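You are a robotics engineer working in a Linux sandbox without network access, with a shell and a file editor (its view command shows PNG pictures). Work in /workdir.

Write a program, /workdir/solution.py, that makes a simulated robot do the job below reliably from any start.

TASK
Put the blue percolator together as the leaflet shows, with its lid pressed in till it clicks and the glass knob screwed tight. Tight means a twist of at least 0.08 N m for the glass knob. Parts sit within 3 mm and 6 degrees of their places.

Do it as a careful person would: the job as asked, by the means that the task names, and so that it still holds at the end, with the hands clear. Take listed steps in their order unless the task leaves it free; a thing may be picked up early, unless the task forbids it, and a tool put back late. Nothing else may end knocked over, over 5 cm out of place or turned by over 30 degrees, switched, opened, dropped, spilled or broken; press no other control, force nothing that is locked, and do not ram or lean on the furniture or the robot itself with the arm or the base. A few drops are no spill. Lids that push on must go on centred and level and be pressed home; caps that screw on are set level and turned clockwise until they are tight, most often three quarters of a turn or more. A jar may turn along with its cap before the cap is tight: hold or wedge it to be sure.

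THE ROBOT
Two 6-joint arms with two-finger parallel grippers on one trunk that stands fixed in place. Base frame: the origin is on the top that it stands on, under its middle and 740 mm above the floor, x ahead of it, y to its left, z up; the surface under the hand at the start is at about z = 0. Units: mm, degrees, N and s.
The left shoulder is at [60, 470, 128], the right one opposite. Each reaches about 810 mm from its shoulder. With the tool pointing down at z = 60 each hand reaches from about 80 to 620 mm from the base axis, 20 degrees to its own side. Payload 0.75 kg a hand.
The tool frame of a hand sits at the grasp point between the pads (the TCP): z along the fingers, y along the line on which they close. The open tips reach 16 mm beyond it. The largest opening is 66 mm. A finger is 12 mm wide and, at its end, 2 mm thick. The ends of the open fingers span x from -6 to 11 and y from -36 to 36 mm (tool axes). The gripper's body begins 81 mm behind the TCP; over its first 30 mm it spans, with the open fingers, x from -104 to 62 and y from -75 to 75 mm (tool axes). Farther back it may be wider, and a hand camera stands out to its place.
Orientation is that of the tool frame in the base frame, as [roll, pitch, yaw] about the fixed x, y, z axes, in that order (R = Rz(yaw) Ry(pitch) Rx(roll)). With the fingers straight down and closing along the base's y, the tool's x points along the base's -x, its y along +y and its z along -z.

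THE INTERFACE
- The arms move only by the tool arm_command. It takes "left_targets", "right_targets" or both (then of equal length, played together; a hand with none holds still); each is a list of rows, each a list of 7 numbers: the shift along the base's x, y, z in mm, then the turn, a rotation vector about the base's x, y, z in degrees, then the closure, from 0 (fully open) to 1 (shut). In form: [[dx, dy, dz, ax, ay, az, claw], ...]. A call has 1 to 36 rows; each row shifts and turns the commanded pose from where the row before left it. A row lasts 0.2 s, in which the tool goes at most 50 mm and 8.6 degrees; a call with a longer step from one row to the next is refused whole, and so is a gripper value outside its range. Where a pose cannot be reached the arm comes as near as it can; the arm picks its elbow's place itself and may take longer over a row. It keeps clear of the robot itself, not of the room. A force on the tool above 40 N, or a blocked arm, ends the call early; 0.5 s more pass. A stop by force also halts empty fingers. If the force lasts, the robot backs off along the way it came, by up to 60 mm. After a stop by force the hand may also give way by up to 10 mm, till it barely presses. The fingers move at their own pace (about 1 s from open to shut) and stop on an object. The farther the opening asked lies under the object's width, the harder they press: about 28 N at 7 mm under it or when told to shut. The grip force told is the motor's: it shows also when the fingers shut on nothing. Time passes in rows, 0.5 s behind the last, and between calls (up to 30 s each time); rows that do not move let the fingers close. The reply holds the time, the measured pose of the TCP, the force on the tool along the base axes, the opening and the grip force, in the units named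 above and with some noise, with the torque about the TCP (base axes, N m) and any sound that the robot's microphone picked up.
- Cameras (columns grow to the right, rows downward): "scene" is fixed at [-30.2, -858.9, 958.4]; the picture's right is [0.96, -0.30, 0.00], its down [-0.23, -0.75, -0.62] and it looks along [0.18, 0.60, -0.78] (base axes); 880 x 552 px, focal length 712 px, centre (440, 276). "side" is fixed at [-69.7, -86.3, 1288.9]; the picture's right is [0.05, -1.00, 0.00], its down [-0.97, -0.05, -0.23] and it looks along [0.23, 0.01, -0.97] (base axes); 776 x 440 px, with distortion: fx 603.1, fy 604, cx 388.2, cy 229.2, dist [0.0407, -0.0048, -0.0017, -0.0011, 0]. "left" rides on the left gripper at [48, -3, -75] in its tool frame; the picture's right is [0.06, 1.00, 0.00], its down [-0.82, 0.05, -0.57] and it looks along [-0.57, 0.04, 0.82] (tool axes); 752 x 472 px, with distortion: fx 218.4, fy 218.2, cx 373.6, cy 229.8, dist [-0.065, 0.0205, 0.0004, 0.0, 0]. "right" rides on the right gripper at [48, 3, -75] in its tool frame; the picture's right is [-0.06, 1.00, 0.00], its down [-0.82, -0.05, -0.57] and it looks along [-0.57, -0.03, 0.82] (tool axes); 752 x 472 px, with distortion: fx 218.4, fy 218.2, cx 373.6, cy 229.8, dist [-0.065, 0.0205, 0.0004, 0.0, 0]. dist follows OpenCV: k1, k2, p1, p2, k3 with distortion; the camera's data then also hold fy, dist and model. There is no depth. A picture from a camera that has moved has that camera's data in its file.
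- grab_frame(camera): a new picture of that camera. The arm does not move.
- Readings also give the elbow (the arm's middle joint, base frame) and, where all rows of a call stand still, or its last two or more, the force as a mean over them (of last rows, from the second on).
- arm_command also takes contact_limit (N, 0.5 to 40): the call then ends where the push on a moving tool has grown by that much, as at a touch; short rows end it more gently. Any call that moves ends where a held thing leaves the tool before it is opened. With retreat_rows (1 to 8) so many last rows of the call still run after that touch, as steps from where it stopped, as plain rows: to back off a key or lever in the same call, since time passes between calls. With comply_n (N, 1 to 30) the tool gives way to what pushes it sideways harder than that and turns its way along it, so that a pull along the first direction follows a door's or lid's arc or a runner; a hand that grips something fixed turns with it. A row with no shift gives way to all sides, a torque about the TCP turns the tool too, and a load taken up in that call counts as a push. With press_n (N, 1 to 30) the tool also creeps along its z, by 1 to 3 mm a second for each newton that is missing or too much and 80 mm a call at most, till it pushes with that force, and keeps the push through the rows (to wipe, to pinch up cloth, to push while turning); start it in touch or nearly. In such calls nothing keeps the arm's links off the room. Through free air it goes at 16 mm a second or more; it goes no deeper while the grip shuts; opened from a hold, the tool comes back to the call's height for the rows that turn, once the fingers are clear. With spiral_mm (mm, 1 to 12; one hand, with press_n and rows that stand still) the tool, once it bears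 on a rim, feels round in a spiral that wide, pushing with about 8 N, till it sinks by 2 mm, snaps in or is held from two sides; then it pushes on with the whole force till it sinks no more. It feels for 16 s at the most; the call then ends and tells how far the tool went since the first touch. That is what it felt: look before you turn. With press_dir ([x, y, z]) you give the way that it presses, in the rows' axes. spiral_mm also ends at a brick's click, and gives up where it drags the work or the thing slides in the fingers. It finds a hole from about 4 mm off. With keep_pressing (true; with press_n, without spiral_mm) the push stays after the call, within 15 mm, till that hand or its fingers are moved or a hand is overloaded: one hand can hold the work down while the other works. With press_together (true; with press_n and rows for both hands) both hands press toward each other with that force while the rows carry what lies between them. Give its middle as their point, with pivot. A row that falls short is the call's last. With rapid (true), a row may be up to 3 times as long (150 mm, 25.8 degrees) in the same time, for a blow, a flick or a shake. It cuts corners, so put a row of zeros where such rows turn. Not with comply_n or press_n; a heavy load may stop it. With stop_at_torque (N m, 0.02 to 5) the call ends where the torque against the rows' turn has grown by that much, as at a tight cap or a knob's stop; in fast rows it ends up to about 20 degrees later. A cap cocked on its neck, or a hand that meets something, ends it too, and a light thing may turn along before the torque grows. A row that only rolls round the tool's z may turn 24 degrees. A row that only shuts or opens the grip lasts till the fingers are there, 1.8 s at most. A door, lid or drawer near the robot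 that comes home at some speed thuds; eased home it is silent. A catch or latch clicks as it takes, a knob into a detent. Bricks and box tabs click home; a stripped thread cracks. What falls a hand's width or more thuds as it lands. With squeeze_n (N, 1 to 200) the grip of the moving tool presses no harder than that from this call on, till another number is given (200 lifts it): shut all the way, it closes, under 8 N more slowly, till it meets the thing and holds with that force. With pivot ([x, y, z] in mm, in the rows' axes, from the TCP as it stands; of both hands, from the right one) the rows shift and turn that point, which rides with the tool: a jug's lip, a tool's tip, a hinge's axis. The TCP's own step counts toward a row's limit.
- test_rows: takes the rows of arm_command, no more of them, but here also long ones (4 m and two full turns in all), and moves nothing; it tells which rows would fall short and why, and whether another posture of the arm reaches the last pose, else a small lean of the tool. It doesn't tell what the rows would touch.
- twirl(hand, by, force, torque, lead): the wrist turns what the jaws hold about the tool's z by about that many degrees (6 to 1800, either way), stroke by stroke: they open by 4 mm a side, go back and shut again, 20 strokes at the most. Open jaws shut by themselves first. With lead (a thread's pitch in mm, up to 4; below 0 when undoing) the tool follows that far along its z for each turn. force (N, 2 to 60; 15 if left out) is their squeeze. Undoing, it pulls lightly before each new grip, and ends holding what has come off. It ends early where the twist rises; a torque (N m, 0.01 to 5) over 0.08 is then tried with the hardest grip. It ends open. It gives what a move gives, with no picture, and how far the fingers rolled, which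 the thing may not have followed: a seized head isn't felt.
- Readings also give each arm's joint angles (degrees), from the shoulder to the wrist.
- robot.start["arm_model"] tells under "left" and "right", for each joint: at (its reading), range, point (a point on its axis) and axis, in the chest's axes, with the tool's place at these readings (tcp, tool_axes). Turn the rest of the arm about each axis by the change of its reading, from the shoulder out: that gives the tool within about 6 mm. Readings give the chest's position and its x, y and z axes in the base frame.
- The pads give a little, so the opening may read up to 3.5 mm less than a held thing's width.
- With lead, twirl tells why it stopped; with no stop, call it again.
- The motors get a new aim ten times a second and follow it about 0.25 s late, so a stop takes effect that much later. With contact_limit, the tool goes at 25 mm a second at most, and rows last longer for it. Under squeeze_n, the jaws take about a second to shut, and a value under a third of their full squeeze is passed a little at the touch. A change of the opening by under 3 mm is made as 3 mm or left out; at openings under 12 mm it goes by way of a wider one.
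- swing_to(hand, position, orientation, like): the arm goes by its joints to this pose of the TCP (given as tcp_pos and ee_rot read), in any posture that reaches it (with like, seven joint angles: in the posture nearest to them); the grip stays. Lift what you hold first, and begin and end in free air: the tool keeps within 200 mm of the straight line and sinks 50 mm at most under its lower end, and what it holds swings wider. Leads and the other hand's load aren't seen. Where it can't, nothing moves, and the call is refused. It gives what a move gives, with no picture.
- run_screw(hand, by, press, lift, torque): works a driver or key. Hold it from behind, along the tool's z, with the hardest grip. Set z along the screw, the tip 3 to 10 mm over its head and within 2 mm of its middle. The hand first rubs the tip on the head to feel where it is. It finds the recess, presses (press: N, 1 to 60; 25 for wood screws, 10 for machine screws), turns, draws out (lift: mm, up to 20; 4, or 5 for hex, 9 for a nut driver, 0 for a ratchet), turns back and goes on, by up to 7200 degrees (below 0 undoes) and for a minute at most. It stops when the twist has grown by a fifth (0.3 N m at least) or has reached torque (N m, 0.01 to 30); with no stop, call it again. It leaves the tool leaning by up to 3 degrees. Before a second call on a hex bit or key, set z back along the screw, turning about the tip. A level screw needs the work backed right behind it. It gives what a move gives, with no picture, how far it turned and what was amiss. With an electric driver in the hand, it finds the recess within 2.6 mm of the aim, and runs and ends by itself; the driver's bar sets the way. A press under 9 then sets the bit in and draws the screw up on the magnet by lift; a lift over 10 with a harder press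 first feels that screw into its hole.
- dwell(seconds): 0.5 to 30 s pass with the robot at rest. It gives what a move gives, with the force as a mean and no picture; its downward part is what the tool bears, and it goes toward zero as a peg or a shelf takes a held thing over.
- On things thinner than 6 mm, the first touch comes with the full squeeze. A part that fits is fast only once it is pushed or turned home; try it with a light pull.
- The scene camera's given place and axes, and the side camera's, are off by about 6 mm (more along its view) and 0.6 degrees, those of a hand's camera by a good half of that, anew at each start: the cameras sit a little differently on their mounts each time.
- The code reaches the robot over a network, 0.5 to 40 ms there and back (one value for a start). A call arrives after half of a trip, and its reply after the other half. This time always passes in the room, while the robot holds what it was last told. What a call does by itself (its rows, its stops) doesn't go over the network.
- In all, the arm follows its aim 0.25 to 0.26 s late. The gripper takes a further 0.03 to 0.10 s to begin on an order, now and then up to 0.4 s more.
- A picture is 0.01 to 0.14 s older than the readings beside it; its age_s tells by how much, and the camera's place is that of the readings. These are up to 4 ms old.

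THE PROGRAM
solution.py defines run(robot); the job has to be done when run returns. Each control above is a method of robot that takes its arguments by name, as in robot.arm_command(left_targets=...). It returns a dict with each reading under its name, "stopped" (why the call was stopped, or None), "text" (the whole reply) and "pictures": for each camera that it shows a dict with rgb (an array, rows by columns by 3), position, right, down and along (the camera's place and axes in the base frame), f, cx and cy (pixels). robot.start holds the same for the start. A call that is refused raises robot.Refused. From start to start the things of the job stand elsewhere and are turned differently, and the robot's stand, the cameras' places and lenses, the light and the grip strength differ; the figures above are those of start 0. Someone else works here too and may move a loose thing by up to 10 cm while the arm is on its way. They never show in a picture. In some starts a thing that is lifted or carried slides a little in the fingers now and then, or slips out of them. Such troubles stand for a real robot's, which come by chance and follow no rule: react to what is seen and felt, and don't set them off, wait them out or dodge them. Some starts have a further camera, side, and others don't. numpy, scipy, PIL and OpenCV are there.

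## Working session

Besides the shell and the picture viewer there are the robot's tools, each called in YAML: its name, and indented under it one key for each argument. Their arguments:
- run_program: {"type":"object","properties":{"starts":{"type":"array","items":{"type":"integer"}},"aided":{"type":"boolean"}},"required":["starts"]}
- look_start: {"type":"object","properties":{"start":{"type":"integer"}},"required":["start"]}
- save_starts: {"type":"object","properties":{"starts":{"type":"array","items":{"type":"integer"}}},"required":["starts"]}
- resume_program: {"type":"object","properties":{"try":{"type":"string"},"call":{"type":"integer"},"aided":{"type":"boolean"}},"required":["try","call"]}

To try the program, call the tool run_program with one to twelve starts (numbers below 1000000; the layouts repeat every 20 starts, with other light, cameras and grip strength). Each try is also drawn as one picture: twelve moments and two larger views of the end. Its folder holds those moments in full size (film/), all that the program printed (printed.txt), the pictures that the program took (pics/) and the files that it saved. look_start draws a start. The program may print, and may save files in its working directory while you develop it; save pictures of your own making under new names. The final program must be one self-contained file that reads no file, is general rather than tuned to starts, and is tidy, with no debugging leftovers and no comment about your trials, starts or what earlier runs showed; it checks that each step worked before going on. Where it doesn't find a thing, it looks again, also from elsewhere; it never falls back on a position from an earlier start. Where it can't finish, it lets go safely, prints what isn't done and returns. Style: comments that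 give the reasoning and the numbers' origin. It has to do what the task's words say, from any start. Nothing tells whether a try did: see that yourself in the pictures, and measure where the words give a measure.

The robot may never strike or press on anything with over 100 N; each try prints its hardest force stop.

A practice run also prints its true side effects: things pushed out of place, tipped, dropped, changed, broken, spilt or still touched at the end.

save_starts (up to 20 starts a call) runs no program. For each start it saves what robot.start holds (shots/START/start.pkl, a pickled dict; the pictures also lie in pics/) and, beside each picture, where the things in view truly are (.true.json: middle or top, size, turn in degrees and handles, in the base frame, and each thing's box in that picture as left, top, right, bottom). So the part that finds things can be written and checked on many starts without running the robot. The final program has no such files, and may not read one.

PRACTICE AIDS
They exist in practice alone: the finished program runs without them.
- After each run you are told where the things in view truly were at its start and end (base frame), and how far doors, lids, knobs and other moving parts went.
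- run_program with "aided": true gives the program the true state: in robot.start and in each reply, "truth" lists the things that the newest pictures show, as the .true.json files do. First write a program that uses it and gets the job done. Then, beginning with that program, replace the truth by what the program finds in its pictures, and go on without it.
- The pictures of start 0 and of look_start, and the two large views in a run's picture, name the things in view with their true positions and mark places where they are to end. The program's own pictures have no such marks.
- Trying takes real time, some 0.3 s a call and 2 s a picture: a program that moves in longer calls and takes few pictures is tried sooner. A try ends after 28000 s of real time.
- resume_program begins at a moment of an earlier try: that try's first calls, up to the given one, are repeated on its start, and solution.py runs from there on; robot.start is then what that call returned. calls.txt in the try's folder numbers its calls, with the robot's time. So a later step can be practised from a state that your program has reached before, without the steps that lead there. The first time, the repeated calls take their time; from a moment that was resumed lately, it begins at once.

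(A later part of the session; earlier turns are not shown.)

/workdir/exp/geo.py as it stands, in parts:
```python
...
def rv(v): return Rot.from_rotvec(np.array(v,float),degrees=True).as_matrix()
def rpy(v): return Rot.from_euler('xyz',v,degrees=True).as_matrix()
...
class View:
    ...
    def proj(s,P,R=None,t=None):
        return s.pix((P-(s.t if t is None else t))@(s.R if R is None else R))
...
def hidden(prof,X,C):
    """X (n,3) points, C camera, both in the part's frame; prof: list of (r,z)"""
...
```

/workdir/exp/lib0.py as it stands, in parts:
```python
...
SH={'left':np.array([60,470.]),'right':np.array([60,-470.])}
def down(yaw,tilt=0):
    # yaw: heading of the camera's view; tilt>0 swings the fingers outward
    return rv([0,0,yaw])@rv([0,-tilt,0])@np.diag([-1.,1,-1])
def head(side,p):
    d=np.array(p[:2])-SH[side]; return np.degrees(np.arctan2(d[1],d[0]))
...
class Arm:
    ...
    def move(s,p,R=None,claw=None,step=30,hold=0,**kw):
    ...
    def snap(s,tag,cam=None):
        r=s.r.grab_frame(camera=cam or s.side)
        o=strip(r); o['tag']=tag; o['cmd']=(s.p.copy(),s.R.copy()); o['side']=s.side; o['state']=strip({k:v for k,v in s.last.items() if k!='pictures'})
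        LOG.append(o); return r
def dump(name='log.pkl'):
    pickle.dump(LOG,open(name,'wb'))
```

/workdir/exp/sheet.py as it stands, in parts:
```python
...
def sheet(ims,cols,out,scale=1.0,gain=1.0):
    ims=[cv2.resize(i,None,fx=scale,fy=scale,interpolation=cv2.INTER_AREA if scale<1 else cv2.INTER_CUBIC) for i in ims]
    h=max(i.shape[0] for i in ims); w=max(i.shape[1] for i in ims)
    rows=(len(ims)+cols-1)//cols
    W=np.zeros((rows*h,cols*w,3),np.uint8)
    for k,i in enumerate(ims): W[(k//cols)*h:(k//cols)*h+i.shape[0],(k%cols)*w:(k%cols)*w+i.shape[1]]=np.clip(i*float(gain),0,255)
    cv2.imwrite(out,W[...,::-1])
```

View /workdir/tmp/a.png

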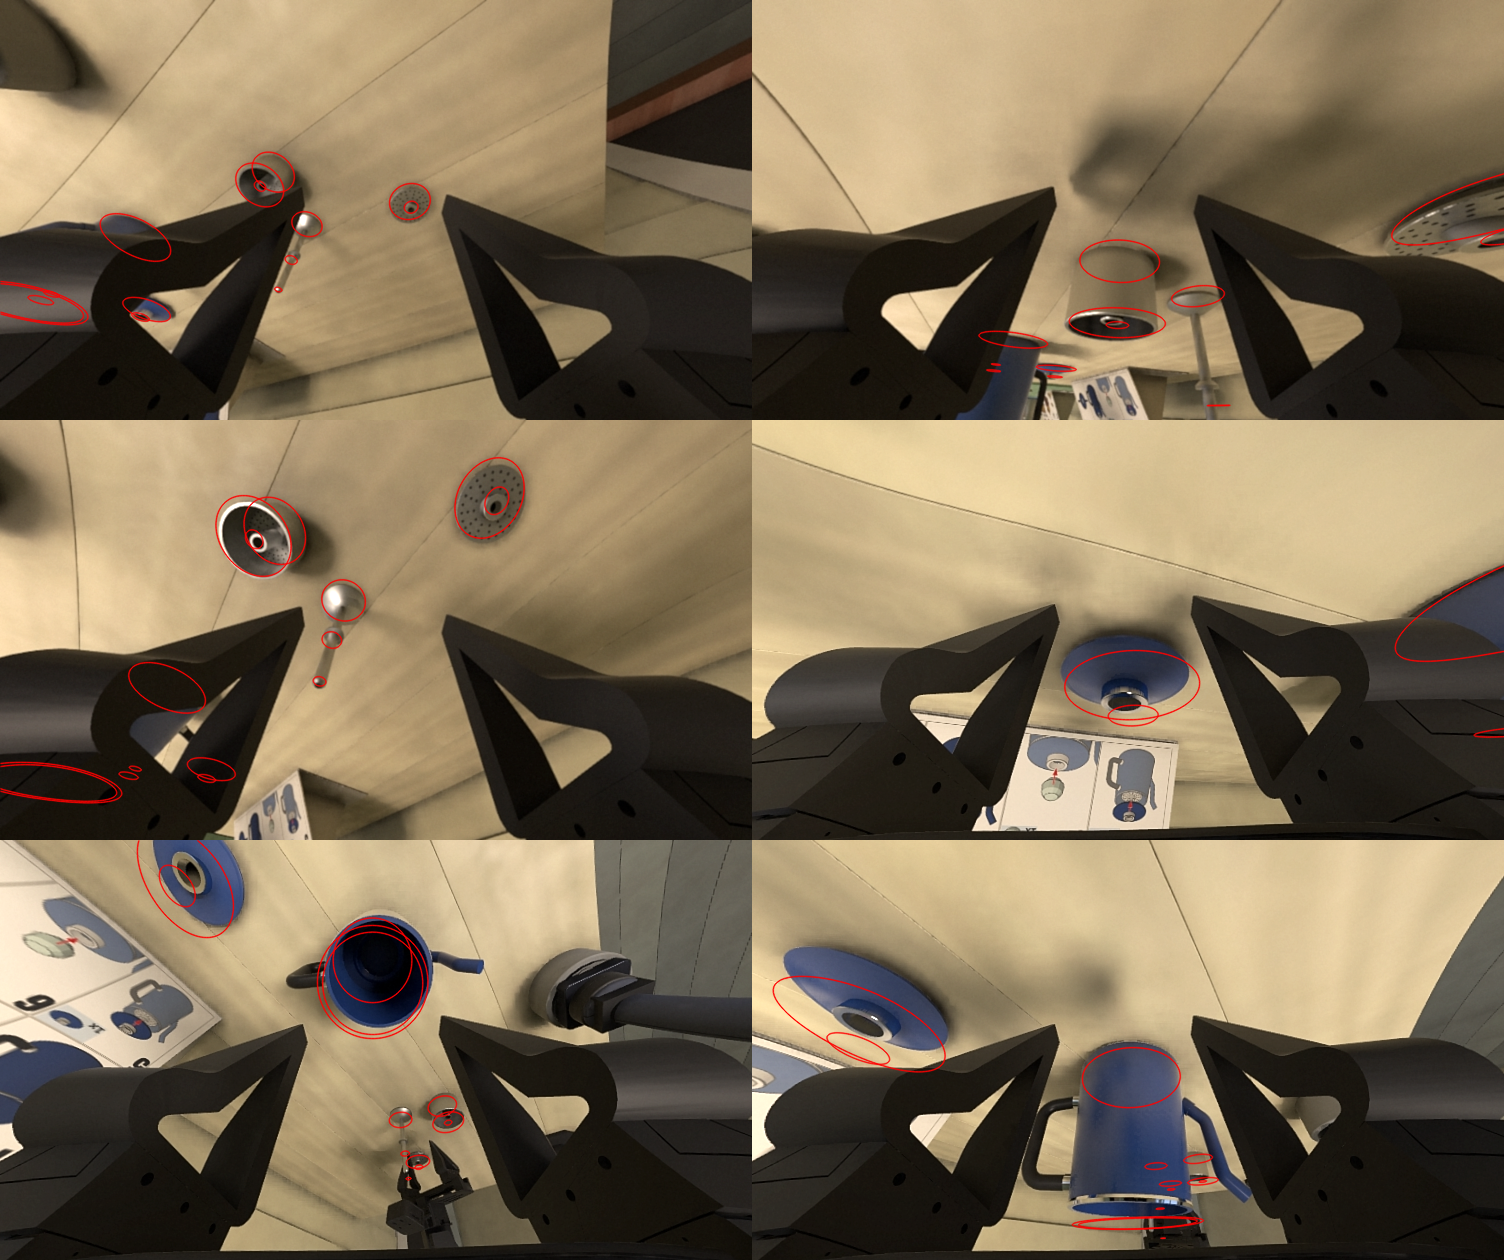

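```bash
cd /workdir; cat > exp/ba.py <<'EOF'
import sys; sys.path.insert(0,'exp')
from geo import *; from sheet import sheet
from scipy.sparse import lil_matrix
D=dict(pot_rb=55,pot_zb=2,pot_rt=49,pot_ri=44.5,pot_h=135,pot_zband=129,pot_rband=49.5,pot_rs=48.7,
 st_rf=25,st_zf=2,st_r=4,st_h=135,st_rc=8,st_zc=76,st_zn=16,st_ri=2.5,
 ba_r=30,ba_ri=27.5,ba_h=45,ba_rt=7.5,ba_rh=5,ba_zt=40,ba_zf=2,
 sp_r=31,sp_z=3,sp_rb=10,sp_rh=5,sp_h=18,
 lid_r=48.5,lid_z=10,lid_rc=17,lid_rh=12.5,lid_h=28,lid_zc=20)
def models(d):
    class o: pass
    o.__dict__; g=lambda k:d[k]
    return {
 'percolator pot':dict(prof=[(0,0),(g('pot_rb'),g('pot_zb')),(g('pot_rs'),g('pot_zband')),(g('pot_rt'),g('pot_h')),(g('pot_ri'),g('pot_h')),(51,4),(0,4)],
    circ=[(g('pot_rb'),g('pot_zb')),(g('pot_rt'),g('pot_h')),(g('pot_ri'),g('pot_h')),(g('pot_rband'),g('pot_zband'))],sil=[((g('pot_rb'),g('pot_zb')),(g('pot_rs'),g('pot_zband')))]),
 'pump stem':dict(prof=[(0,0),(g('st_rf'),g('st_zf')),(g('st_r'),g('st_zn')),(g('st_r'),g('st_zc')),(g('st_rc'),g('st_zc')),(g('st_r'),g('st_zc')),(g('st_r'),g('st_h')),(0,g('st_h'))],
    circ=[(g('st_rf'),g('st_zf')),(g('st_rc'),g('st_zc')),(g('st_r'),g('st_h'))],sil=[((g('st_r'),g('st_zn')),(g('st_r'),g('st_h')))]),
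 'percolator basket':dict(prof=[(0,0),(g('ba_r'),0),(g('ba_r'),g('ba_h')),(g('ba_ri'),g('ba_h')),(g('ba_ri'),g('ba_zf')),(g('ba_rt'),g('ba_zf')),(g('ba_rt'),g('ba_zt')),(g('ba_rh'),g('ba_zt')),(g('ba_rh'),0)],
    circ=[(g('ba_r'),0),(g('ba_r'),g('ba_h')),(g('ba_ri'),g('ba_h')),(g('ba_rt'),g('ba_zt')),(g('ba_rh'),g('ba_zt'))],sil=[((g('ba_r'),0),(g('ba_r'),g('ba_h')))]),
 'spreader plate':dict(prof=[(0,0),(g('sp_r'),0),(g('sp_r'),g('sp_z')),(g('sp_rb'),g('sp_z')),(g('sp_rb'),g('sp_h')),(g('sp_rh'),g('sp_h')),(g('sp_rh'),0)],
    circ=[(g('sp_r'),g('sp_z')),(g('sp_rb'),g('sp_h')),(g('sp_rh'),g('sp_h'))],sil=[]),
 'percolator lid':dict(prof=[(0,0),(44,0),(g('lid_r'),g('lid_z')),(g('lid_rc'),g('lid_zc')),(g('lid_rc'),g('lid_h')),(g('lid_rh'),g('lid_h')),(g('lid_rh'),18)],
    circ=[(g('lid_r'),g('lid_z')),(g('lid_rc'),g('lid_h')),(g('lid_rh'),g('lid_h'))],sil=[((g('lid_rc'),g('lid_zc')),(g('lid_rc'),g('lid_h')))]),
    }
def pts(m,C,n):
    P=[];T=[];a=np.arange(n)*2*np.pi/n
    for r,z in m['circ']:
        P.append(np.c_[r*np.cos(a),r*np.sin(a),z+0*a]); T.append(np.c_[-np.sin(a),np.cos(a),0*a])
    for (r0,z0),(r1,z1) in m['sil']:
        k=(r1-r0)/(z1-z0); c=(r0+k*(C[2]-z0))/np.hypot(C[0],C[1]); ph=np.arctan2(C[1],C[0])
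        for sg in (1,-1):
            b=ph+sg*np.arccos(np.clip(c,-1,1)); u=np.linspace(.08,.92,n//4); r=r0+(r1-r0)*u
            P.append(np.c_[r*np.cos(b),r*np.sin(b),z0+(z1-z0)*u]); T.append(np.tile([k*np.cos(b),k*np.sin(b),1],(len(u),1)))
            if abs(c)>=1: P[-1]=P[-1]*0+[0,0,-500]
    return np.vstack(P),np.vstack(T)
def profile(v,uv,nr,W):
    o=np.arange(-W-.5,W+.75,.5); S=(uv[:,None]+o[None,:,None]*nr[:,None]).astype(np.float32)
    I=cv2.remap(v.img,S[...,0],S[...,1],cv2.INTER_CUBIC,borderMode=cv2.BORDER_REPLICATE)
    return o[1:-1],np.linalg.norm(I[:,2:]-I[:,:-2],axis=2)
def peaks(v,uv,nr,W):
    o,G=profile(v,uv,nr,W+1)
    pk=(G[:,1:-1]>G[:,:-2])&(G[:,1:-1]>=G[:,2:])&(G[:,1:-1]>.3)
    sub=o[1:-1]+.5*.5*(G[:,:-2]-G[:,2:])/np.minimum(G[:,:-2]-2*G[:,1:-1]+G[:,2:],-1e-6)
    sc=np.where(pk,np.minimum(G[:,1:-1],1.5)*np.exp(-.5*(sub/(W*.6))**2),0); j=sc.argmax(1); i=np.arange(len(uv))
    return sub[i,j],(sc[i,j]>0)&(abs(sub[i,j])<W)
def fmask(Ls):
    a=np.max([l.max(2) for l in Ls],0); m=a<70
    m=cv2.morphologyEx(m.astype(np.uint8),cv2.MORPH_CLOSE,np.ones((25,25))); m[:170]=0; m[330:]=1; m[200:,:240]=1; m[200:,520:]=1
    return ~(cv2.dilate(m,np.ones((9,9)))>0)
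def pose(v,x): return rv(x[:3])@v.R, v.t+x[3:6]
def feats(v,x,m,c,n=48):
    R,t=pose(v,x); C=t-c; P,T=pts(m,C,n); uv=v.proj(P+c,R,t); d=v.proj(P+c+.1*T,R,t)-uv; nr=np.c_[-d[:,1],d[:,0]]/np.maximum(np.linalg.norm(d,axis=1),1e-9)[:,None]
    h,w=v.mask.shape; ok=(uv[:,0]>5)&(uv[:,0]<w-5)&(uv[:,1]>5)&(uv[:,1]<h-5)&(((P+c-t)@R)[:,2]>20)&(P[:,2]>-100)
    ok[ok]=v.mask[uv[ok,1].astype(int),uv[ok,0].astype(int)]; ok&=~hidden(m['prof'],P,C)
    return uv,nr,ok
if __name__=='__main__':
    L=pickle.load(open('runs/003_start8/log.pkl','rb'))
    T={t['name']:np.array([*t['centre'][:2],0]) for t in L[0]['truth']}
    V=[View(list(l['pictures'].values())[0]) for l in L]
    for sd in ('left','right'):
        m=fmask([v.rgb for v,l in zip(V,L) if l['side']==sd])
        for v,l in zip(V,L):
            if l['side']==sd: v.mask=m
    use=[i for i in range(len(L)) if 'knob' not in L[i]['tag']]
    M=models(D); X={}
    rng=np.random.default_rng(0)
    for i in use:
        v=V[i]; near=[n for n in M if np.linalg.norm(T[n]+[0,0,40]-v.t)<400]
        x=np.zeros(6)
        def score(x):
            F=[feats(v,x,M[n],T[n]) for n in near]; uv=np.vstack([f[0][f[2]] for f in F]); nr=np.vstack([f[1][f[2]] for f in F])
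            return uv,nr,[f[2] for f in F]
        for sig in (1,.5,.25,.12,.06):
            uv,nr,oks=score(x); o,G=profile(v,uv,nr,40); G=np.minimum(G,1.5); G=cv2.GaussianBlur(G,(0,0),sigmaX=1+3*sig,sigmaY=.01)
            J=[]
            for k in range(6):
                y=x.copy(); y[k]+=.1; J.append(((np.vstack([feats(v,y,M[n],T[n])[0][ok] for n,ok in zip(near,oks)])-uv)*nr).sum(1)/.1)
            J=np.array(J); dx=rng.normal(size=(20000,6))*np.array([1.5,1.5,1.5,8,8,8])*sig
            s=G[np.arange(len(uv)),np.clip(np.round((dx@J+40)*2).astype(int),0,G.shape[1]-1)].sum(1)
            x=x+dx[s.argmax()]
        X[i]=x; print(i,L[i]['tag'],x.round(1))
    pickle.dump(X,open('tmp/X0.pkl','wb'))
    keys=[k for k in D if k not in('pot_h','st_h','ba_h','sp_h','lid_h','ba_r','sp_r','lid_r','st_rf','st_ri','ba_zf')]; names=list(M)
    z=np.r_[np.concatenate([X[i] for i in use]),np.zeros(len(keys)+2*len(names))]; nv=6*len(use)
    def unp(z):
        d=dict(D); 
        for k,e in zip(keys,z[nv:]): d[k]+=e
        return d,models(d),{n:T[n]+[*z[nv+len(keys)+2*j:][:2],0] for j,n in enumerate(names)}
    for W in (3,2,1.5,1.2,1.2):
        d,M,Tc=unp(z); obs=[]
        for a,i in enumerate(use):
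            for n in names:
                if np.linalg.norm(T[n]+[0,0,40]-V[i].t)>400: continue
                uv,nr,ok=feats(V[i],z[6*a:6*a+6],M[n],Tc[n])
                if ok.sum()<20: continue
                off,g=peaks(V[i],uv[ok],nr[ok],W); idx=np.where(ok)[0][g]
                obs.append((a,i,n,idx,uv[idx]+off[g,None]*nr[idx],nr[idx]))
        pr=np.r_[np.tile([4,4,4,15,15,15],len(use)),[3]*len(keys),[5,5]+[.3]*8]
        def res(z):
            d,M,Tc=unp(z); r=[]
            for a,i,n,idx,q,nr in obs:
                R,t=pose(V[i],z[6*a:6*a+6]); P,_=pts(M[n],t-Tc[n],48); r.append(((V[i].proj(P[idx]+Tc[n],R,t)-q)*nr).sum(1))
            return np.concatenate(r)
        for it in range(3):
            r=res(z); J=np.zeros((len(r),len(z))); own=np.concatenate([[o[0]]*len(o[3]) for o in obs]).astype(int)
            for k in range(6):
                y=z.copy(); y[k:nv:6]+=.01; J[np.arange(len(r)),own*6+k]=(res(y)-r)/.01
            for k in range(nv,len(z)):
                y=z.copy(); y[k]+=.01; J[:,k]=(res(y)-r)/.01
            w=1/(1+(r/.4)**2)/.6**2; H=J.T@(J*w[:,None])+np.diag(1/pr**2); z=z-np.linalg.solve(H,J.T@(w*r)+z/pr**2)
        print(W,len(r),np.median(abs(r)))
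    d,M,Tc=unp(z); sd=np.sqrt(np.diag(np.linalg.inv(H)))
    print({k:(round(float(d[k]),2),round(float(s),2)) for k,s in zip(keys,sd[nv:])}); print({n:(Tc[n]-T[n]).round(1) for n in names})
    np.set_printoptions(precision=1,suppress=True,linewidth=200)
    out=[]
    for a,i in enumerate(use):
        x=z[6*a:6*a+6]; st=L[i]['state']; s=L[i]['side']; Rt=rpy(st[s+'_ee_rot']); p=np.array(st[s+'_tcp_pos']); dp=rv(x[:3])@(p-V[i].t)+V[i].t+x[3:]-p
        print(i,L[i]['tag'][-12:].ljust(12),'rot(tool)',Rt.T@x[:3],'tcp(tool)',Rt.T@dp,'sd',sd[6*a:6*a+3],np.array(st[s+'_joint angles']))
        if i in (3,5,8,14,17,19,27,28,29):
            im=cv2.resize(np.clip(V[i].rgb*1.4,0,255).astype(np.uint8),None,fx=3,fy=3,interpolation=cv2.INTER_CUBIC)
            for n in names:
                uv,nr,ok=feats(V[i],x,M[n],Tc[n])
                for q in uv[ok]: cv2.circle(im,tuple(np.round((q*3+1)*16).astype(int)),20,(255,0,0),-1,cv2.LINE_AA,4)
            y0={3:90,5:170,8:90,14:170,17:70,19:150,27:60,28:150,29:190}[i]
            out.append(im[3*y0:3*y0+600,3*275:3*475])
    sheet(out,3,'tmp/a.png')
EOF
time python3 exp/ba.py
```

```text
0 first [-1.4  0.9 -0.8  2.3 10.7 -0.7]
1 percolator basket [ 0.8  2.8 -0.2  7.6  2.3  5.1]
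2 percolator basket [-0.4  1.2 -1.3  2.   6.6  0.8]
3 percolator basket [-0.5  1.4  0.4  1.2  5.5  0.5]
4 percolator basket back [-0.2  1.1  0.7  0.3  5.3  0.8]
5 percolator basket low [-0.8  0.2 -1.8  5.1  9.2 -3.2]
6 spreader plate [-1.5  1.4  0.   2.8  5.9 -3.7]
7 spreader plate [ 0.1  0.8  0.5 -0.6  1.4  0.5]
8 spreader plate [-1.7 -2.2  0.3 -5.7  5.1 -1.6]
9 spreader plate back [  0.8  -0.9   2.4 -11.9  -0.8   4.6]
10 spreader plate low [ -2.6  -3.1   0.8 -13.9   3.5  -7.3]
11 pump stem [0.3 1.  0.1 1.6 1.7 0. ]
12 pump stem [ 1.1  1.7  0.1  3.3 -0.8 -1. ]
13 pump stem back [-1.1 -0.   0.3 -2.8  7.4  0.7]
14 pump stem low [-0.2  1.1 -0.6  2.8  3.4 -1.5]
15 percolator lid [-1.3 -2.2  0.9 -3.3  1.3  8.3]
16 percolator lid [-1.9 -3.2  1.3 -5.4  3.3  7.1]
17 percolator lid [-1.  -2.5 -2.2 -4.4  4.2  7.5]
18 percolator lid back [-0.4 -3.3  1.1 -5.1  1.5  3.2]
19 percolator lid low [-0.7 -3.5  0.2 -9.7  4.8  3.8]
25 percolator pot [-0.3 -0.8  1.7  6.2  3.4 11. ]
26 percolator pot [-0.  -1.5  1.8  2.6  2.3  9. ]
27 percolator pot [-0.9 -1.   2.5  3.8  3.7  8.5]
28 percolator pot back [ 0.2 -2.4  1.9  1.1 -0.1  5.3]
29 percolator pot low [-0.9 -1.5  2.8  4.4 -0.3  8.9]
30 percolator pot over [-0.7 -0.9  1.4  4.1  8.8  5.8]
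3 6585 0.2915044644968948
2 6470 0.2383485910172084
1.5 6302 0.21925607242525552
1.2 6210 0.20752701739559454
1.2 6230 0.20669299840546515
{'pot_rb': (54.91, 0.22), 'pot_zb': (3.36, 0.64), 'pot_rt': (47.6, 0.16), 'pot_ri': (43.8, 0.15), 'pot_zband': (130.58, 0.3), 'pot_rband': (47.65, 0.18), 'pot_rs': (47.01, 0.24), 'st_zf': (4.11, 0.21), 'st_r': (4.29, 0.04), 'st_rc': (8.83, 0.06), 'st_zc': (74.6, 0.19), 'st_zn': (15.99, 3.0), 'ba_ri': (27.34, 0.03), 'ba_rt': (7.49, 0.03), 'ba_rh': (4.52, 0.02), 'ba_zt': (40.04, 0.05), 'sp_z': (5.09, 0.12), 'sp_rb': (10.0, 0.03), 'sp_rh': (4.68, 0.03), 'lid_z': (7.81, 0.07), 'lid_rc': (16.81, 0.03), 'lid_rh': (11.74, 0.03), 'lid_zc': (20.1, 3.0)}
{'percolator pot': array([-0.6,  1.2,  0. ]), 'pump stem': array([ 0.1, -0.1,  0. ]), 'percolator basket': array([-0.7, -0.6,  0. ]), 'spreader plate': array([0.6, 0.7, 0. ]), 'percolator lid': array([ 0., -0.,  0.])}
0 first        rot(tool) [0.9 0.  0.2] tcp(tool) [ 4.5  4.1 -1.2] sd [0.2 0.2 0.1] [ 41.4 -20.4   0.  111.6   0.   88.4  11.4]
1 lator basket rot(tool) [ 0.   0.2 -0.3] tcp(tool) [ 4.7 -0.8 -0.6] sd [0.1 0.2 0.1] [60.7  3.4  0.  96.6  0.  79.8  0.1]
2 lator basket rot(tool) [ 0.3 -0.1  1. ] tcp(tool) [4.8 0.5 0.1] sd [0.2 0.2 0.1] [ 60.8   6.9   0.  106.    0.   67.    0. ]
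3 lator basket rot(tool) [ 0.2  0.4 -0.1] tcp(tool) [ 4.1  0.8 -0. ] sd [0.2 0.2 3.9] [ 60.8   9.7   0.  109.5   0.   60.6   0. ]
4  basket back rot(tool) [-0.1  0.2 -0.9] tcp(tool) [ 5.   0.3 -0.3] sd [0.1 0.1 0.1] [ 60.9  -1.8   0.  126.    0.   56.5   0.3]
5 r basket low rot(tool) [-0.1 -1.3  0.9] tcp(tool) [5.5 4.  1.6] sd [0.2 0.1 0.3] [ 60.8  -5.1   0.  139.8  -0.2  30.9   0.1]
6 reader plate rot(tool) [ 0.9  0.2 -0.3] tcp(tool) [ 2.7  2.4 -0.3] sd [0.1 0.1 0.1] [ 28.3   1.1   0.  105.6   0.2  73.2  -0.2]
7 reader plate rot(tool) [ 0.6  1.8 -0.3] tcp(tool) [1.1 1.8 0.1] sd [0.3 0.3 0.1] [ 28.2   6.3   0.  113.4   0.2  60.2  -0.3]
8 reader plate rot(tool) [-1.1 -5.8 -0. ] tcp(tool) [4.3 1.5 1. ] sd [0.5 0.5 3.8] [ 28.2   9.3   0.  115.8   0.2  54.7  -0.3]
9 r plate back rot(tool) [-2.4 -2.7  0.1] tcp(tool) [5.  1.8 1.8] sd [0.5 0.4 3.4] [ 27.9  -1.9   0.  131.5   0.2  51.1  -0.6]
10 er plate low rot(tool) [ 3.1 -2.2 -1.1] tcp(tool) [ 6.2 -1.7 -0.3] sd [0.5 0.5 3.3] [ 27.8  -8.6   0.  143.3   0.5  30.9  -0.7]
11 pump stem    rot(tool) [ 0.6  0.7 -0. ] tcp(tool) [ 1.9  1.4 -1.5] sd [0.1 0.1 0.1] [50.5 14.8  0.  71.1 -0.3 94.3  0.1]
12 pump stem    rot(tool) [ 0.6  0.8 -0.3] tcp(tool) [ 2.4  1.2 -1.1] sd [0.1 0.1 0.1] [50.6 15.1  0.  81.  -0.3 83.6  0. ]
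13 mp stem back rot(tool) [ 0.6  0.2 -0.2] tcp(tool) [ 3.8  1.1 -1.8] sd [0.1 0.1 0.1] [45.8  7.   0.  93.7 -0.2 80.2 -4.7]
14 ump stem low rot(tool) [ 0.6 -0.3 -0.6] tcp(tool) [ 4.3  1.4 -0.9] sd [0.1 0.1 0.2] [ 42.3   5.2   0.  117.   10.   45.5 -34.7]
15 rcolator lid rot(tool) [ 0.9 -1.  -1.5] tcp(tool) [-1.  -2.1 -8. ] sd [0.2 0.2 0.8] [ 20.8  -4.7   0.  112.3   0.2  72.3  -0.6]
16 rcolator lid rot(tool) [ 2.4 -0.6 -0.3] tcp(tool) [-1.8  1.9 -7.9] sd [0.2 0.2 3.9] [ 20.8  -0.2   0.  119.4   0.2  60.7  -0.7]
17 rcolator lid rot(tool) [ 1.7 -1.4 -0. ] tcp(tool) [-0.7  1.  -7.4] sd [0.2 0.2 3.9] [ 20.8   2.9   0.  122.    0.3  54.8  -0.7]
18 tor lid back rot(tool) [ 1.7 -1.  -0.7] tcp(tool) [-1.7  2.8 -7.1] sd [0.2 0.2 3.5] [ 20.7  -8.8   0.  136.8   0.3  52.6  -0.9]
19 ator lid low rot(tool) [ 1.5 -0.8 -1.4] tcp(tool) [-1.1  4.9 -8.6] sd [0.2 0.2 3.3] [ 20.6 -14.7   0.  149.    0.8  31.2  -1. ]
25 rcolator pot rot(tool) [ 1.8  0.1 -1.2] tcp(tool) [-8.5 -0.2 -6.6] sd [0.2 0.3 0.8] [61.3 -3.4  0.  88.1  0.5 95.3 -0.6]
26 rcolator pot rot(tool) [ 2.3 -0.6 -1.1] tcp(tool) [-6.4  0.8 -6.2] sd [0.1 0.1 0.8] [61.3 -3.3  0.  98.9  0.5 84.3 -0.6]
27 rcolator pot rot(tool) [ 2.3 -0.6 -1.3] tcp(tool) [-6.   0.6 -5.8] sd [0.1 0.1 0.8] [ 61.4  -2.4   0.  105.3   0.5  76.7  -0.6]
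28 tor pot back rot(tool) [ 2.3 -0.7 -1.3] tcp(tool) [-5.9  0.1 -6.3] sd [0.1 0.1 0.8] [ 61.2 -23.    0.  123.9   0.5  78.9  -0.8]
29 ator pot low rot(tool) [ 1.6 -0.4 -2.5] tcp(tool) [-5.2  1.2 -6.9] sd [0.2 0.2 0.8] [ 61.  -32.6   0.  148.1   0.6  49.9  -0.9]
30 tor pot over rot(tool) [ 2.2 -0.5 -0.3] tcp(tool) [-7.2  0.9 -6.3] sd [0.1 0.2 0.8] [ 61.2  19.3   0.   73.9   0.3 107.   -0.2]
real	0m15.343s
user	0m23.633s
sys	0m1.315s
```

View /workdir/tmp/a.png

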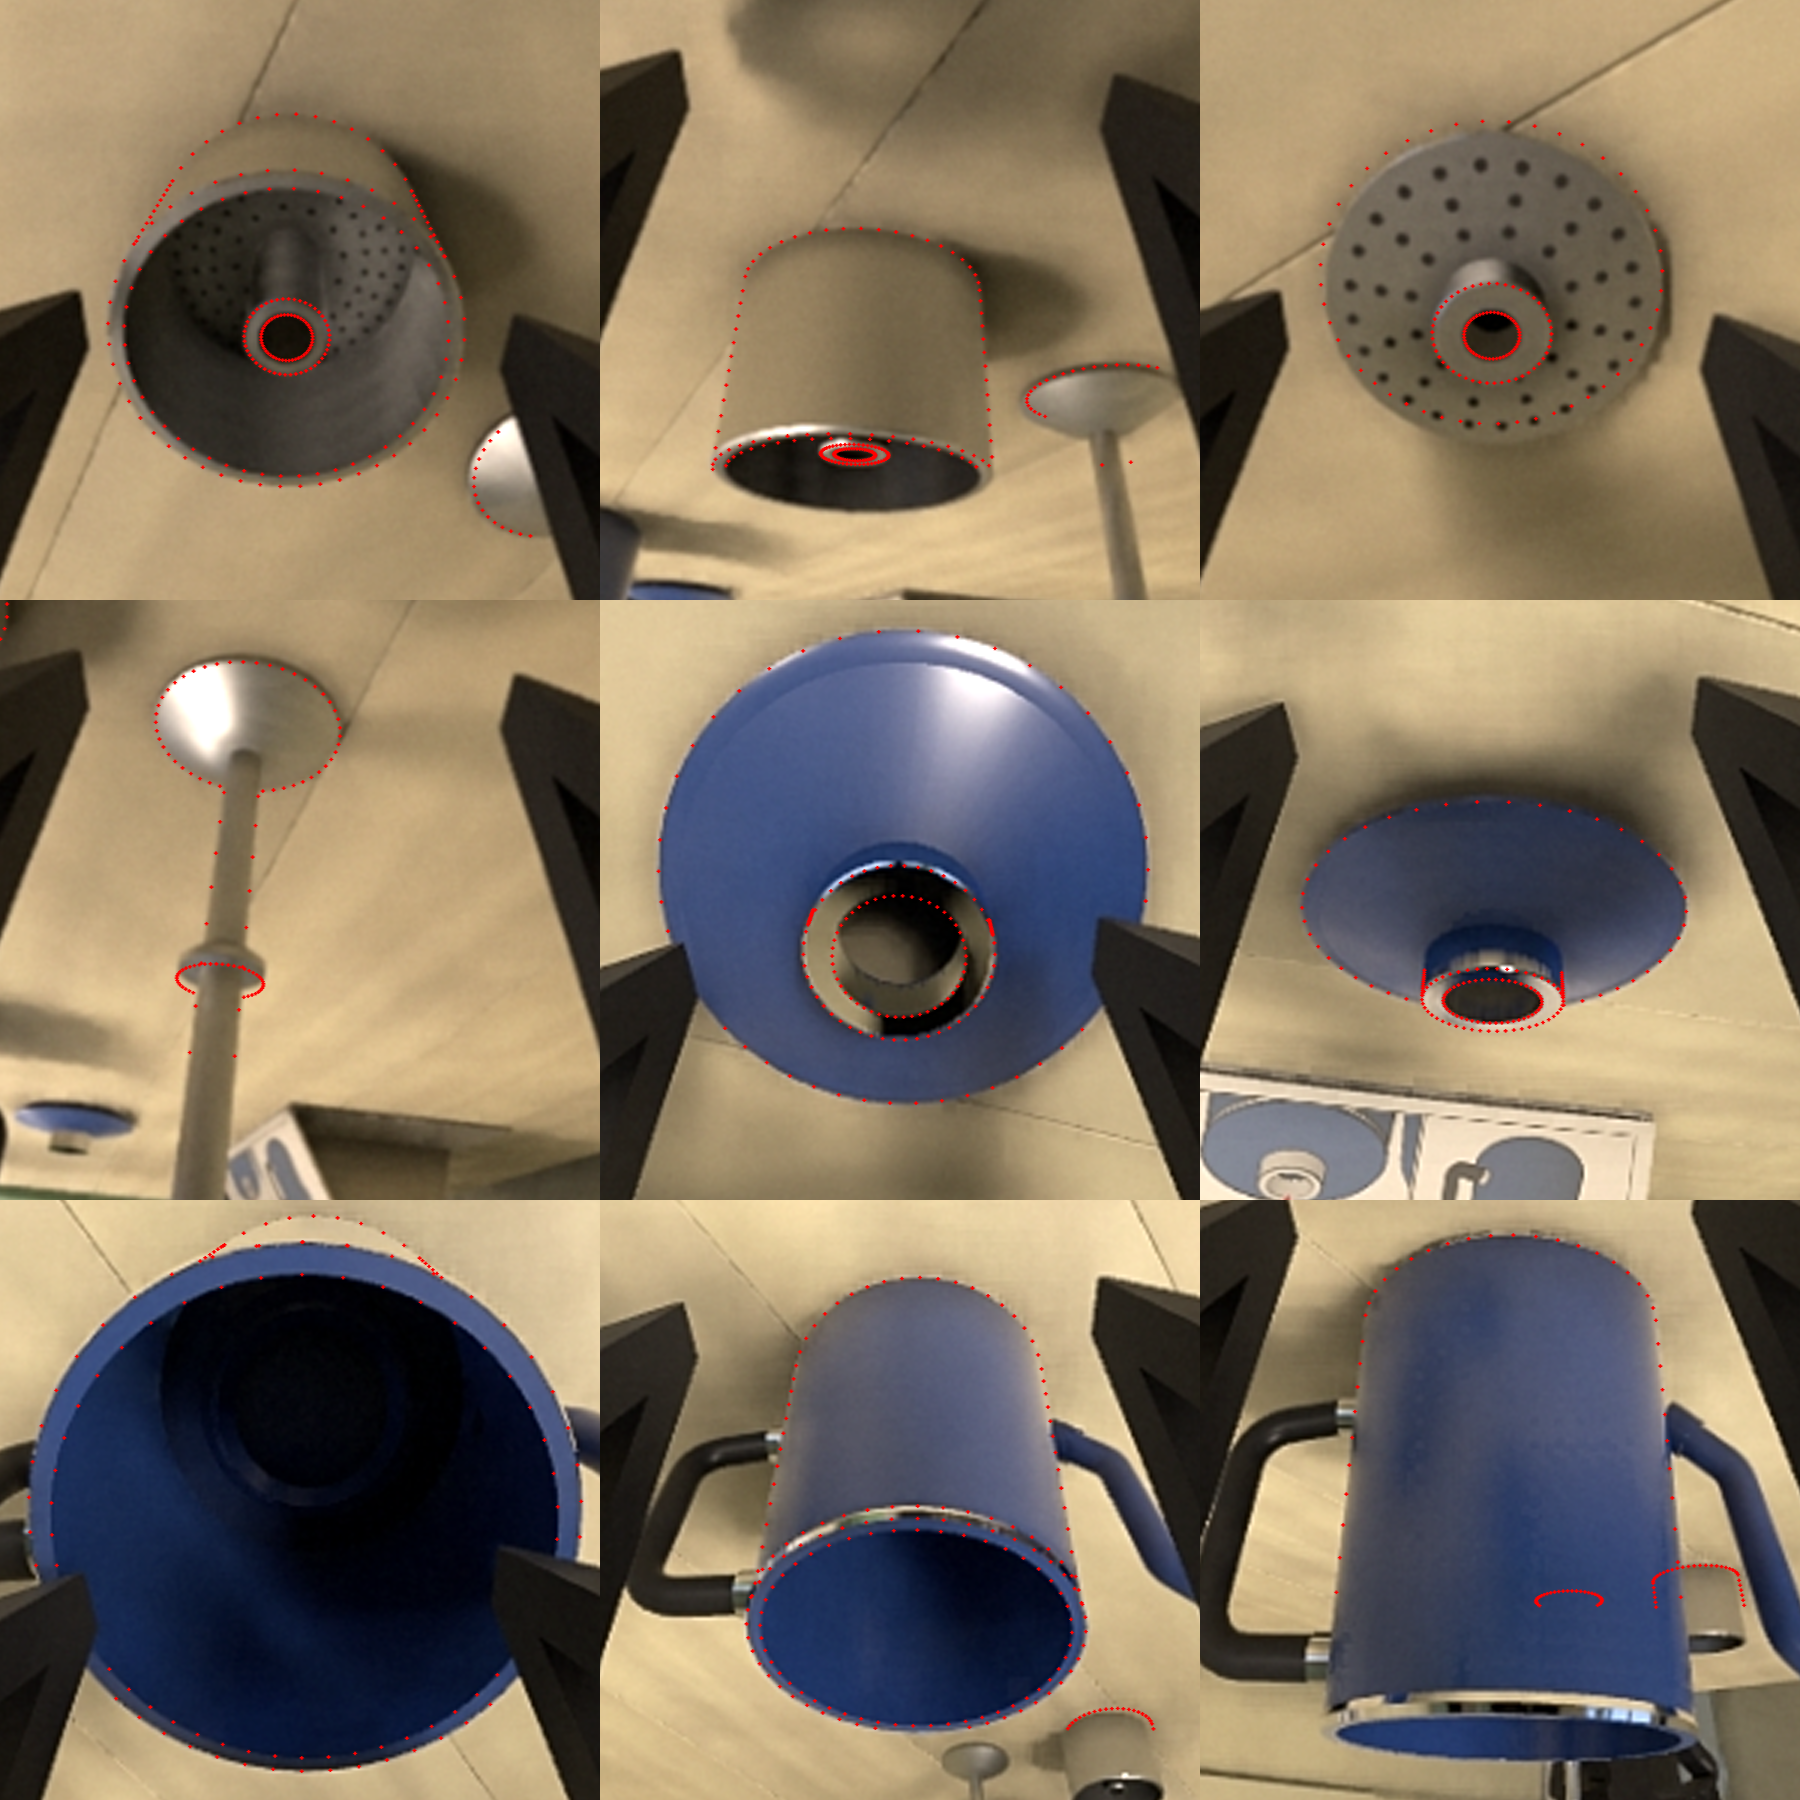

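```bash
cd /workdir
cat > exp/e2.py <<'EOF'
def run(robot):
    T={t['name']:np.array(t['centre']) for t in robot.start['truth']}
    L,R=Arm(robot,'left'),Arm(robot,'right')
    np.set_printoptions(precision=2,suppress=True)
    rng=np.random.default_rng(1)
    c=T['percolator pot']; arm=R if c[1]<0 else L; other=L if arm is R else R
    h=head(arm.side,c); u=np.array([np.cos(np.radians(h)),np.sin(np.radians(h))])
    other.move([*other.p[:2],330]); other.move([300,SH[other.side][1],330])
    arm.move([*arm.p[:2],300]); arm.move([c[0],c[1],280],down(h))
    p0=np.array([*(c[:2]-u*60),185]); arm.move(p0,down(h),hold=2)
    S=[]
    def rec(): S.append((arm.p.copy(),arm.R.copy(),{k:v for k,v in arm.last.items() if k.startswith(arm.side) or k=='t'}))
    v=np.array([-u[1],u[0],0]); u3=np.r_[u,0]; z=np.array([0,0,1.])
    for d in (u3,v,z):
        for s in [1]*6+[-1]*12+[1]*6:
            arm.move(arm.p+s*d); rec()
            if len(S)%6==0: arm.snap('small')
    for k in range(6):
        arm.last=robot.dwell(seconds=1.0); rec()
    for k in range(24):
        yaw=h+rng.uniform(-70,70); w=np.array([np.cos(np.radians(yaw)),np.sin(np.radians(yaw))])
        p=np.array([*(c[:2]-w*rng.uniform(20,90)),rng.uniform(175,230)])
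        Rr=down(yaw,rng.uniform(-10,15))@rv([rng.uniform(-12,12),0,0])
        arm.move(p,Rr,hold=1); rec(); arm.snap('big')
    pickle.dump(S,open('steps.pkl','wb'))
    dump()
EOF
cat exp/lib0.py exp/e2.py > solution.py
```

```text
(no output)
```

run_program:
  starts: [8,2,7,16]
  aided: true

```text
start 8: the program ran to its end; ended at 111 s after 143 calls; force stops 0; side effects: none; picture: runs/004_start8/film.png
truly, at the start (base frame, mm): percolator pot middle [223.0, -169.0, 68.0], turned -24.0 degrees; pump stem middle [337.0, 134.0, 68.0], turned 83.0 degrees; percolator basket middle [242.0, 144.0, 23.0], turned -80.0 degrees; spreader plate middle [372.0, 302.0, 9.0], turned 55.0 degrees; percolator lid middle [361.0, -354.0, 14.0], turned 100.0 degrees; glass knob middle [234.0, -498.0, 15.0], turned 166.0 degrees; leaflet middle [608.0, -425.0, 133.0], turned -86.0 degrees
truly, at the end (base frame, mm): percolator pot middle [223.0, -169.0, 68.0], turned -24.0 degrees; pump stem middle [337.0, 134.0, 68.0], turned 83.0 degrees; percolator basket middle [242.0, 144.0, 23.0], turned -80.0 degrees; spreader plate middle [372.0, 302.0, 9.0], turned 55.0 degrees; percolator lid middle [361.0, -354.0, 14.0], turned 100.0 degrees; glass knob middle [234.0, -498.0, 15.0], turned 166.0 degrees

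start 2: the program ran to its end; ended at 114 s after 143 calls; force stops 0; side effects: none; picture: runs/004_start2/film.png
truly, at the start (base frame, mm): percolator pot middle [243.0, 73.0, 68.0], turned -130.0 degrees; pump stem middle [323.0, 421.0, 68.0], turned -153.0 degrees; percolator basket middle [135.0, 313.0, 23.0], turned -32.0 degrees; spreader plate middle [335.0, 255.0, 9.0], turned -148.0 degrees; percolator lid middle [218.0, -280.0, 14.0], turned -125.0 degrees; glass knob middle [321.0, -417.0, 15.0], turned 124.0 degrees; leaflet middle [490.0, -453.0, 133.0], turned -93.0 degrees
truly, at the end (base frame, mm): percolator pot middle [243.0, 73.0, 68.0], turned -130.0 degrees; pump stem middle [323.0, 421.0, 68.0], turned -153.0 degrees; percolator basket middle [135.0, 313.0, 23.0], turned -32.0 degrees; spreader plate middle [335.0, 255.0, 9.0], turned -148.0 degrees; percolator lid middle [218.0, -280.0, 14.0], turned -125.0 degrees; glass knob middle [321.0, -417.0, 15.0], turned 124.0 degrees; leaflet middle [490.0, -453.0, 133.0], turned -93.0 degrees

start 7: the program ran to its end; ended at 115 s after 143 calls; force stops 0; side effects: none; picture: runs/004_start7/film.png
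truly, at the start (base frame, mm): percolator pot middle [237.0, -69.0, 68.0], turned 171.0 degrees; pump stem middle [285.0, 125.0, 68.0], turned -57.0 degrees; percolator basket middle [274.0, 253.0, 23.0], turned 164.0 degrees; spreader plate middle [294.0, 385.0, 9.0], turned -90.0 degrees; percolator lid middle [280.0, -218.0, 14.0], turned 105.0 degrees; glass knob middle [414.0, -372.0, 15.0], turned 98.0 degrees; leaflet middle [684.0, -300.0, 133.0], turned -81.0 degrees
truly, at the end (base frame, mm): percolator pot middle [237.0, -69.0, 68.0], turned 171.0 degrees; pump stem middle [285.0, 125.0, 68.0], turned -57.0 degrees; percolator basket middle [274.0, 253.0, 23.0], turned 164.0 degrees; spreader plate middle [294.0, 385.0, 9.0], turned -90.0 degrees; percolator lid middle [280.0, -218.0, 14.0], turned 105.0 degrees; glass knob middle [414.0, -372.0, 15.0], turned 98.0 degrees

start 16: the program ran to its end; ended at 113 s after 143 calls; force stops 0; side effects: none; picture: runs/004_start16/film.png
truly, at the start (base frame, mm): percolator pot middle [293.0, -146.0, 68.0], turned -171.0 degrees; pump stem middle [265.0, 138.0, 68.0], turned -26.0 degrees; percolator basket middle [198.0, 20.0, 23.0], turned 175.0 degrees; spreader plate middle [340.0, 236.0, 9.0], turned 79.0 degrees; percolator lid middle [308.0, -310.0, 14.0], turned -93.0 degrees; glass knob middle [216.0, -429.0, 15.0], turned -46.0 degrees; leaflet middle [574.0, -455.0, 133.0], turned -102.0 degrees
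truly, at the end (base frame, mm): percolator pot middle [293.0, -146.0, 68.0], turned -171.0 degrees; pump stem middle [265.0, 138.0, 68.0], turned -26.0 degrees; percolator basket middle [198.0, 20.0, 23.0], turned 175.0 degrees; spreader plate middle [340.0, 236.0, 9.0], turned 79.0 degrees; percolator lid middle [308.0, -310.0, 14.0], turned -93.0 degrees; glass knob middle [216.0, -429.0, 15.0], turned -46.0 degrees; leaflet middle [574.0, -455.0, 133.0], turned -102.0 degrees
```

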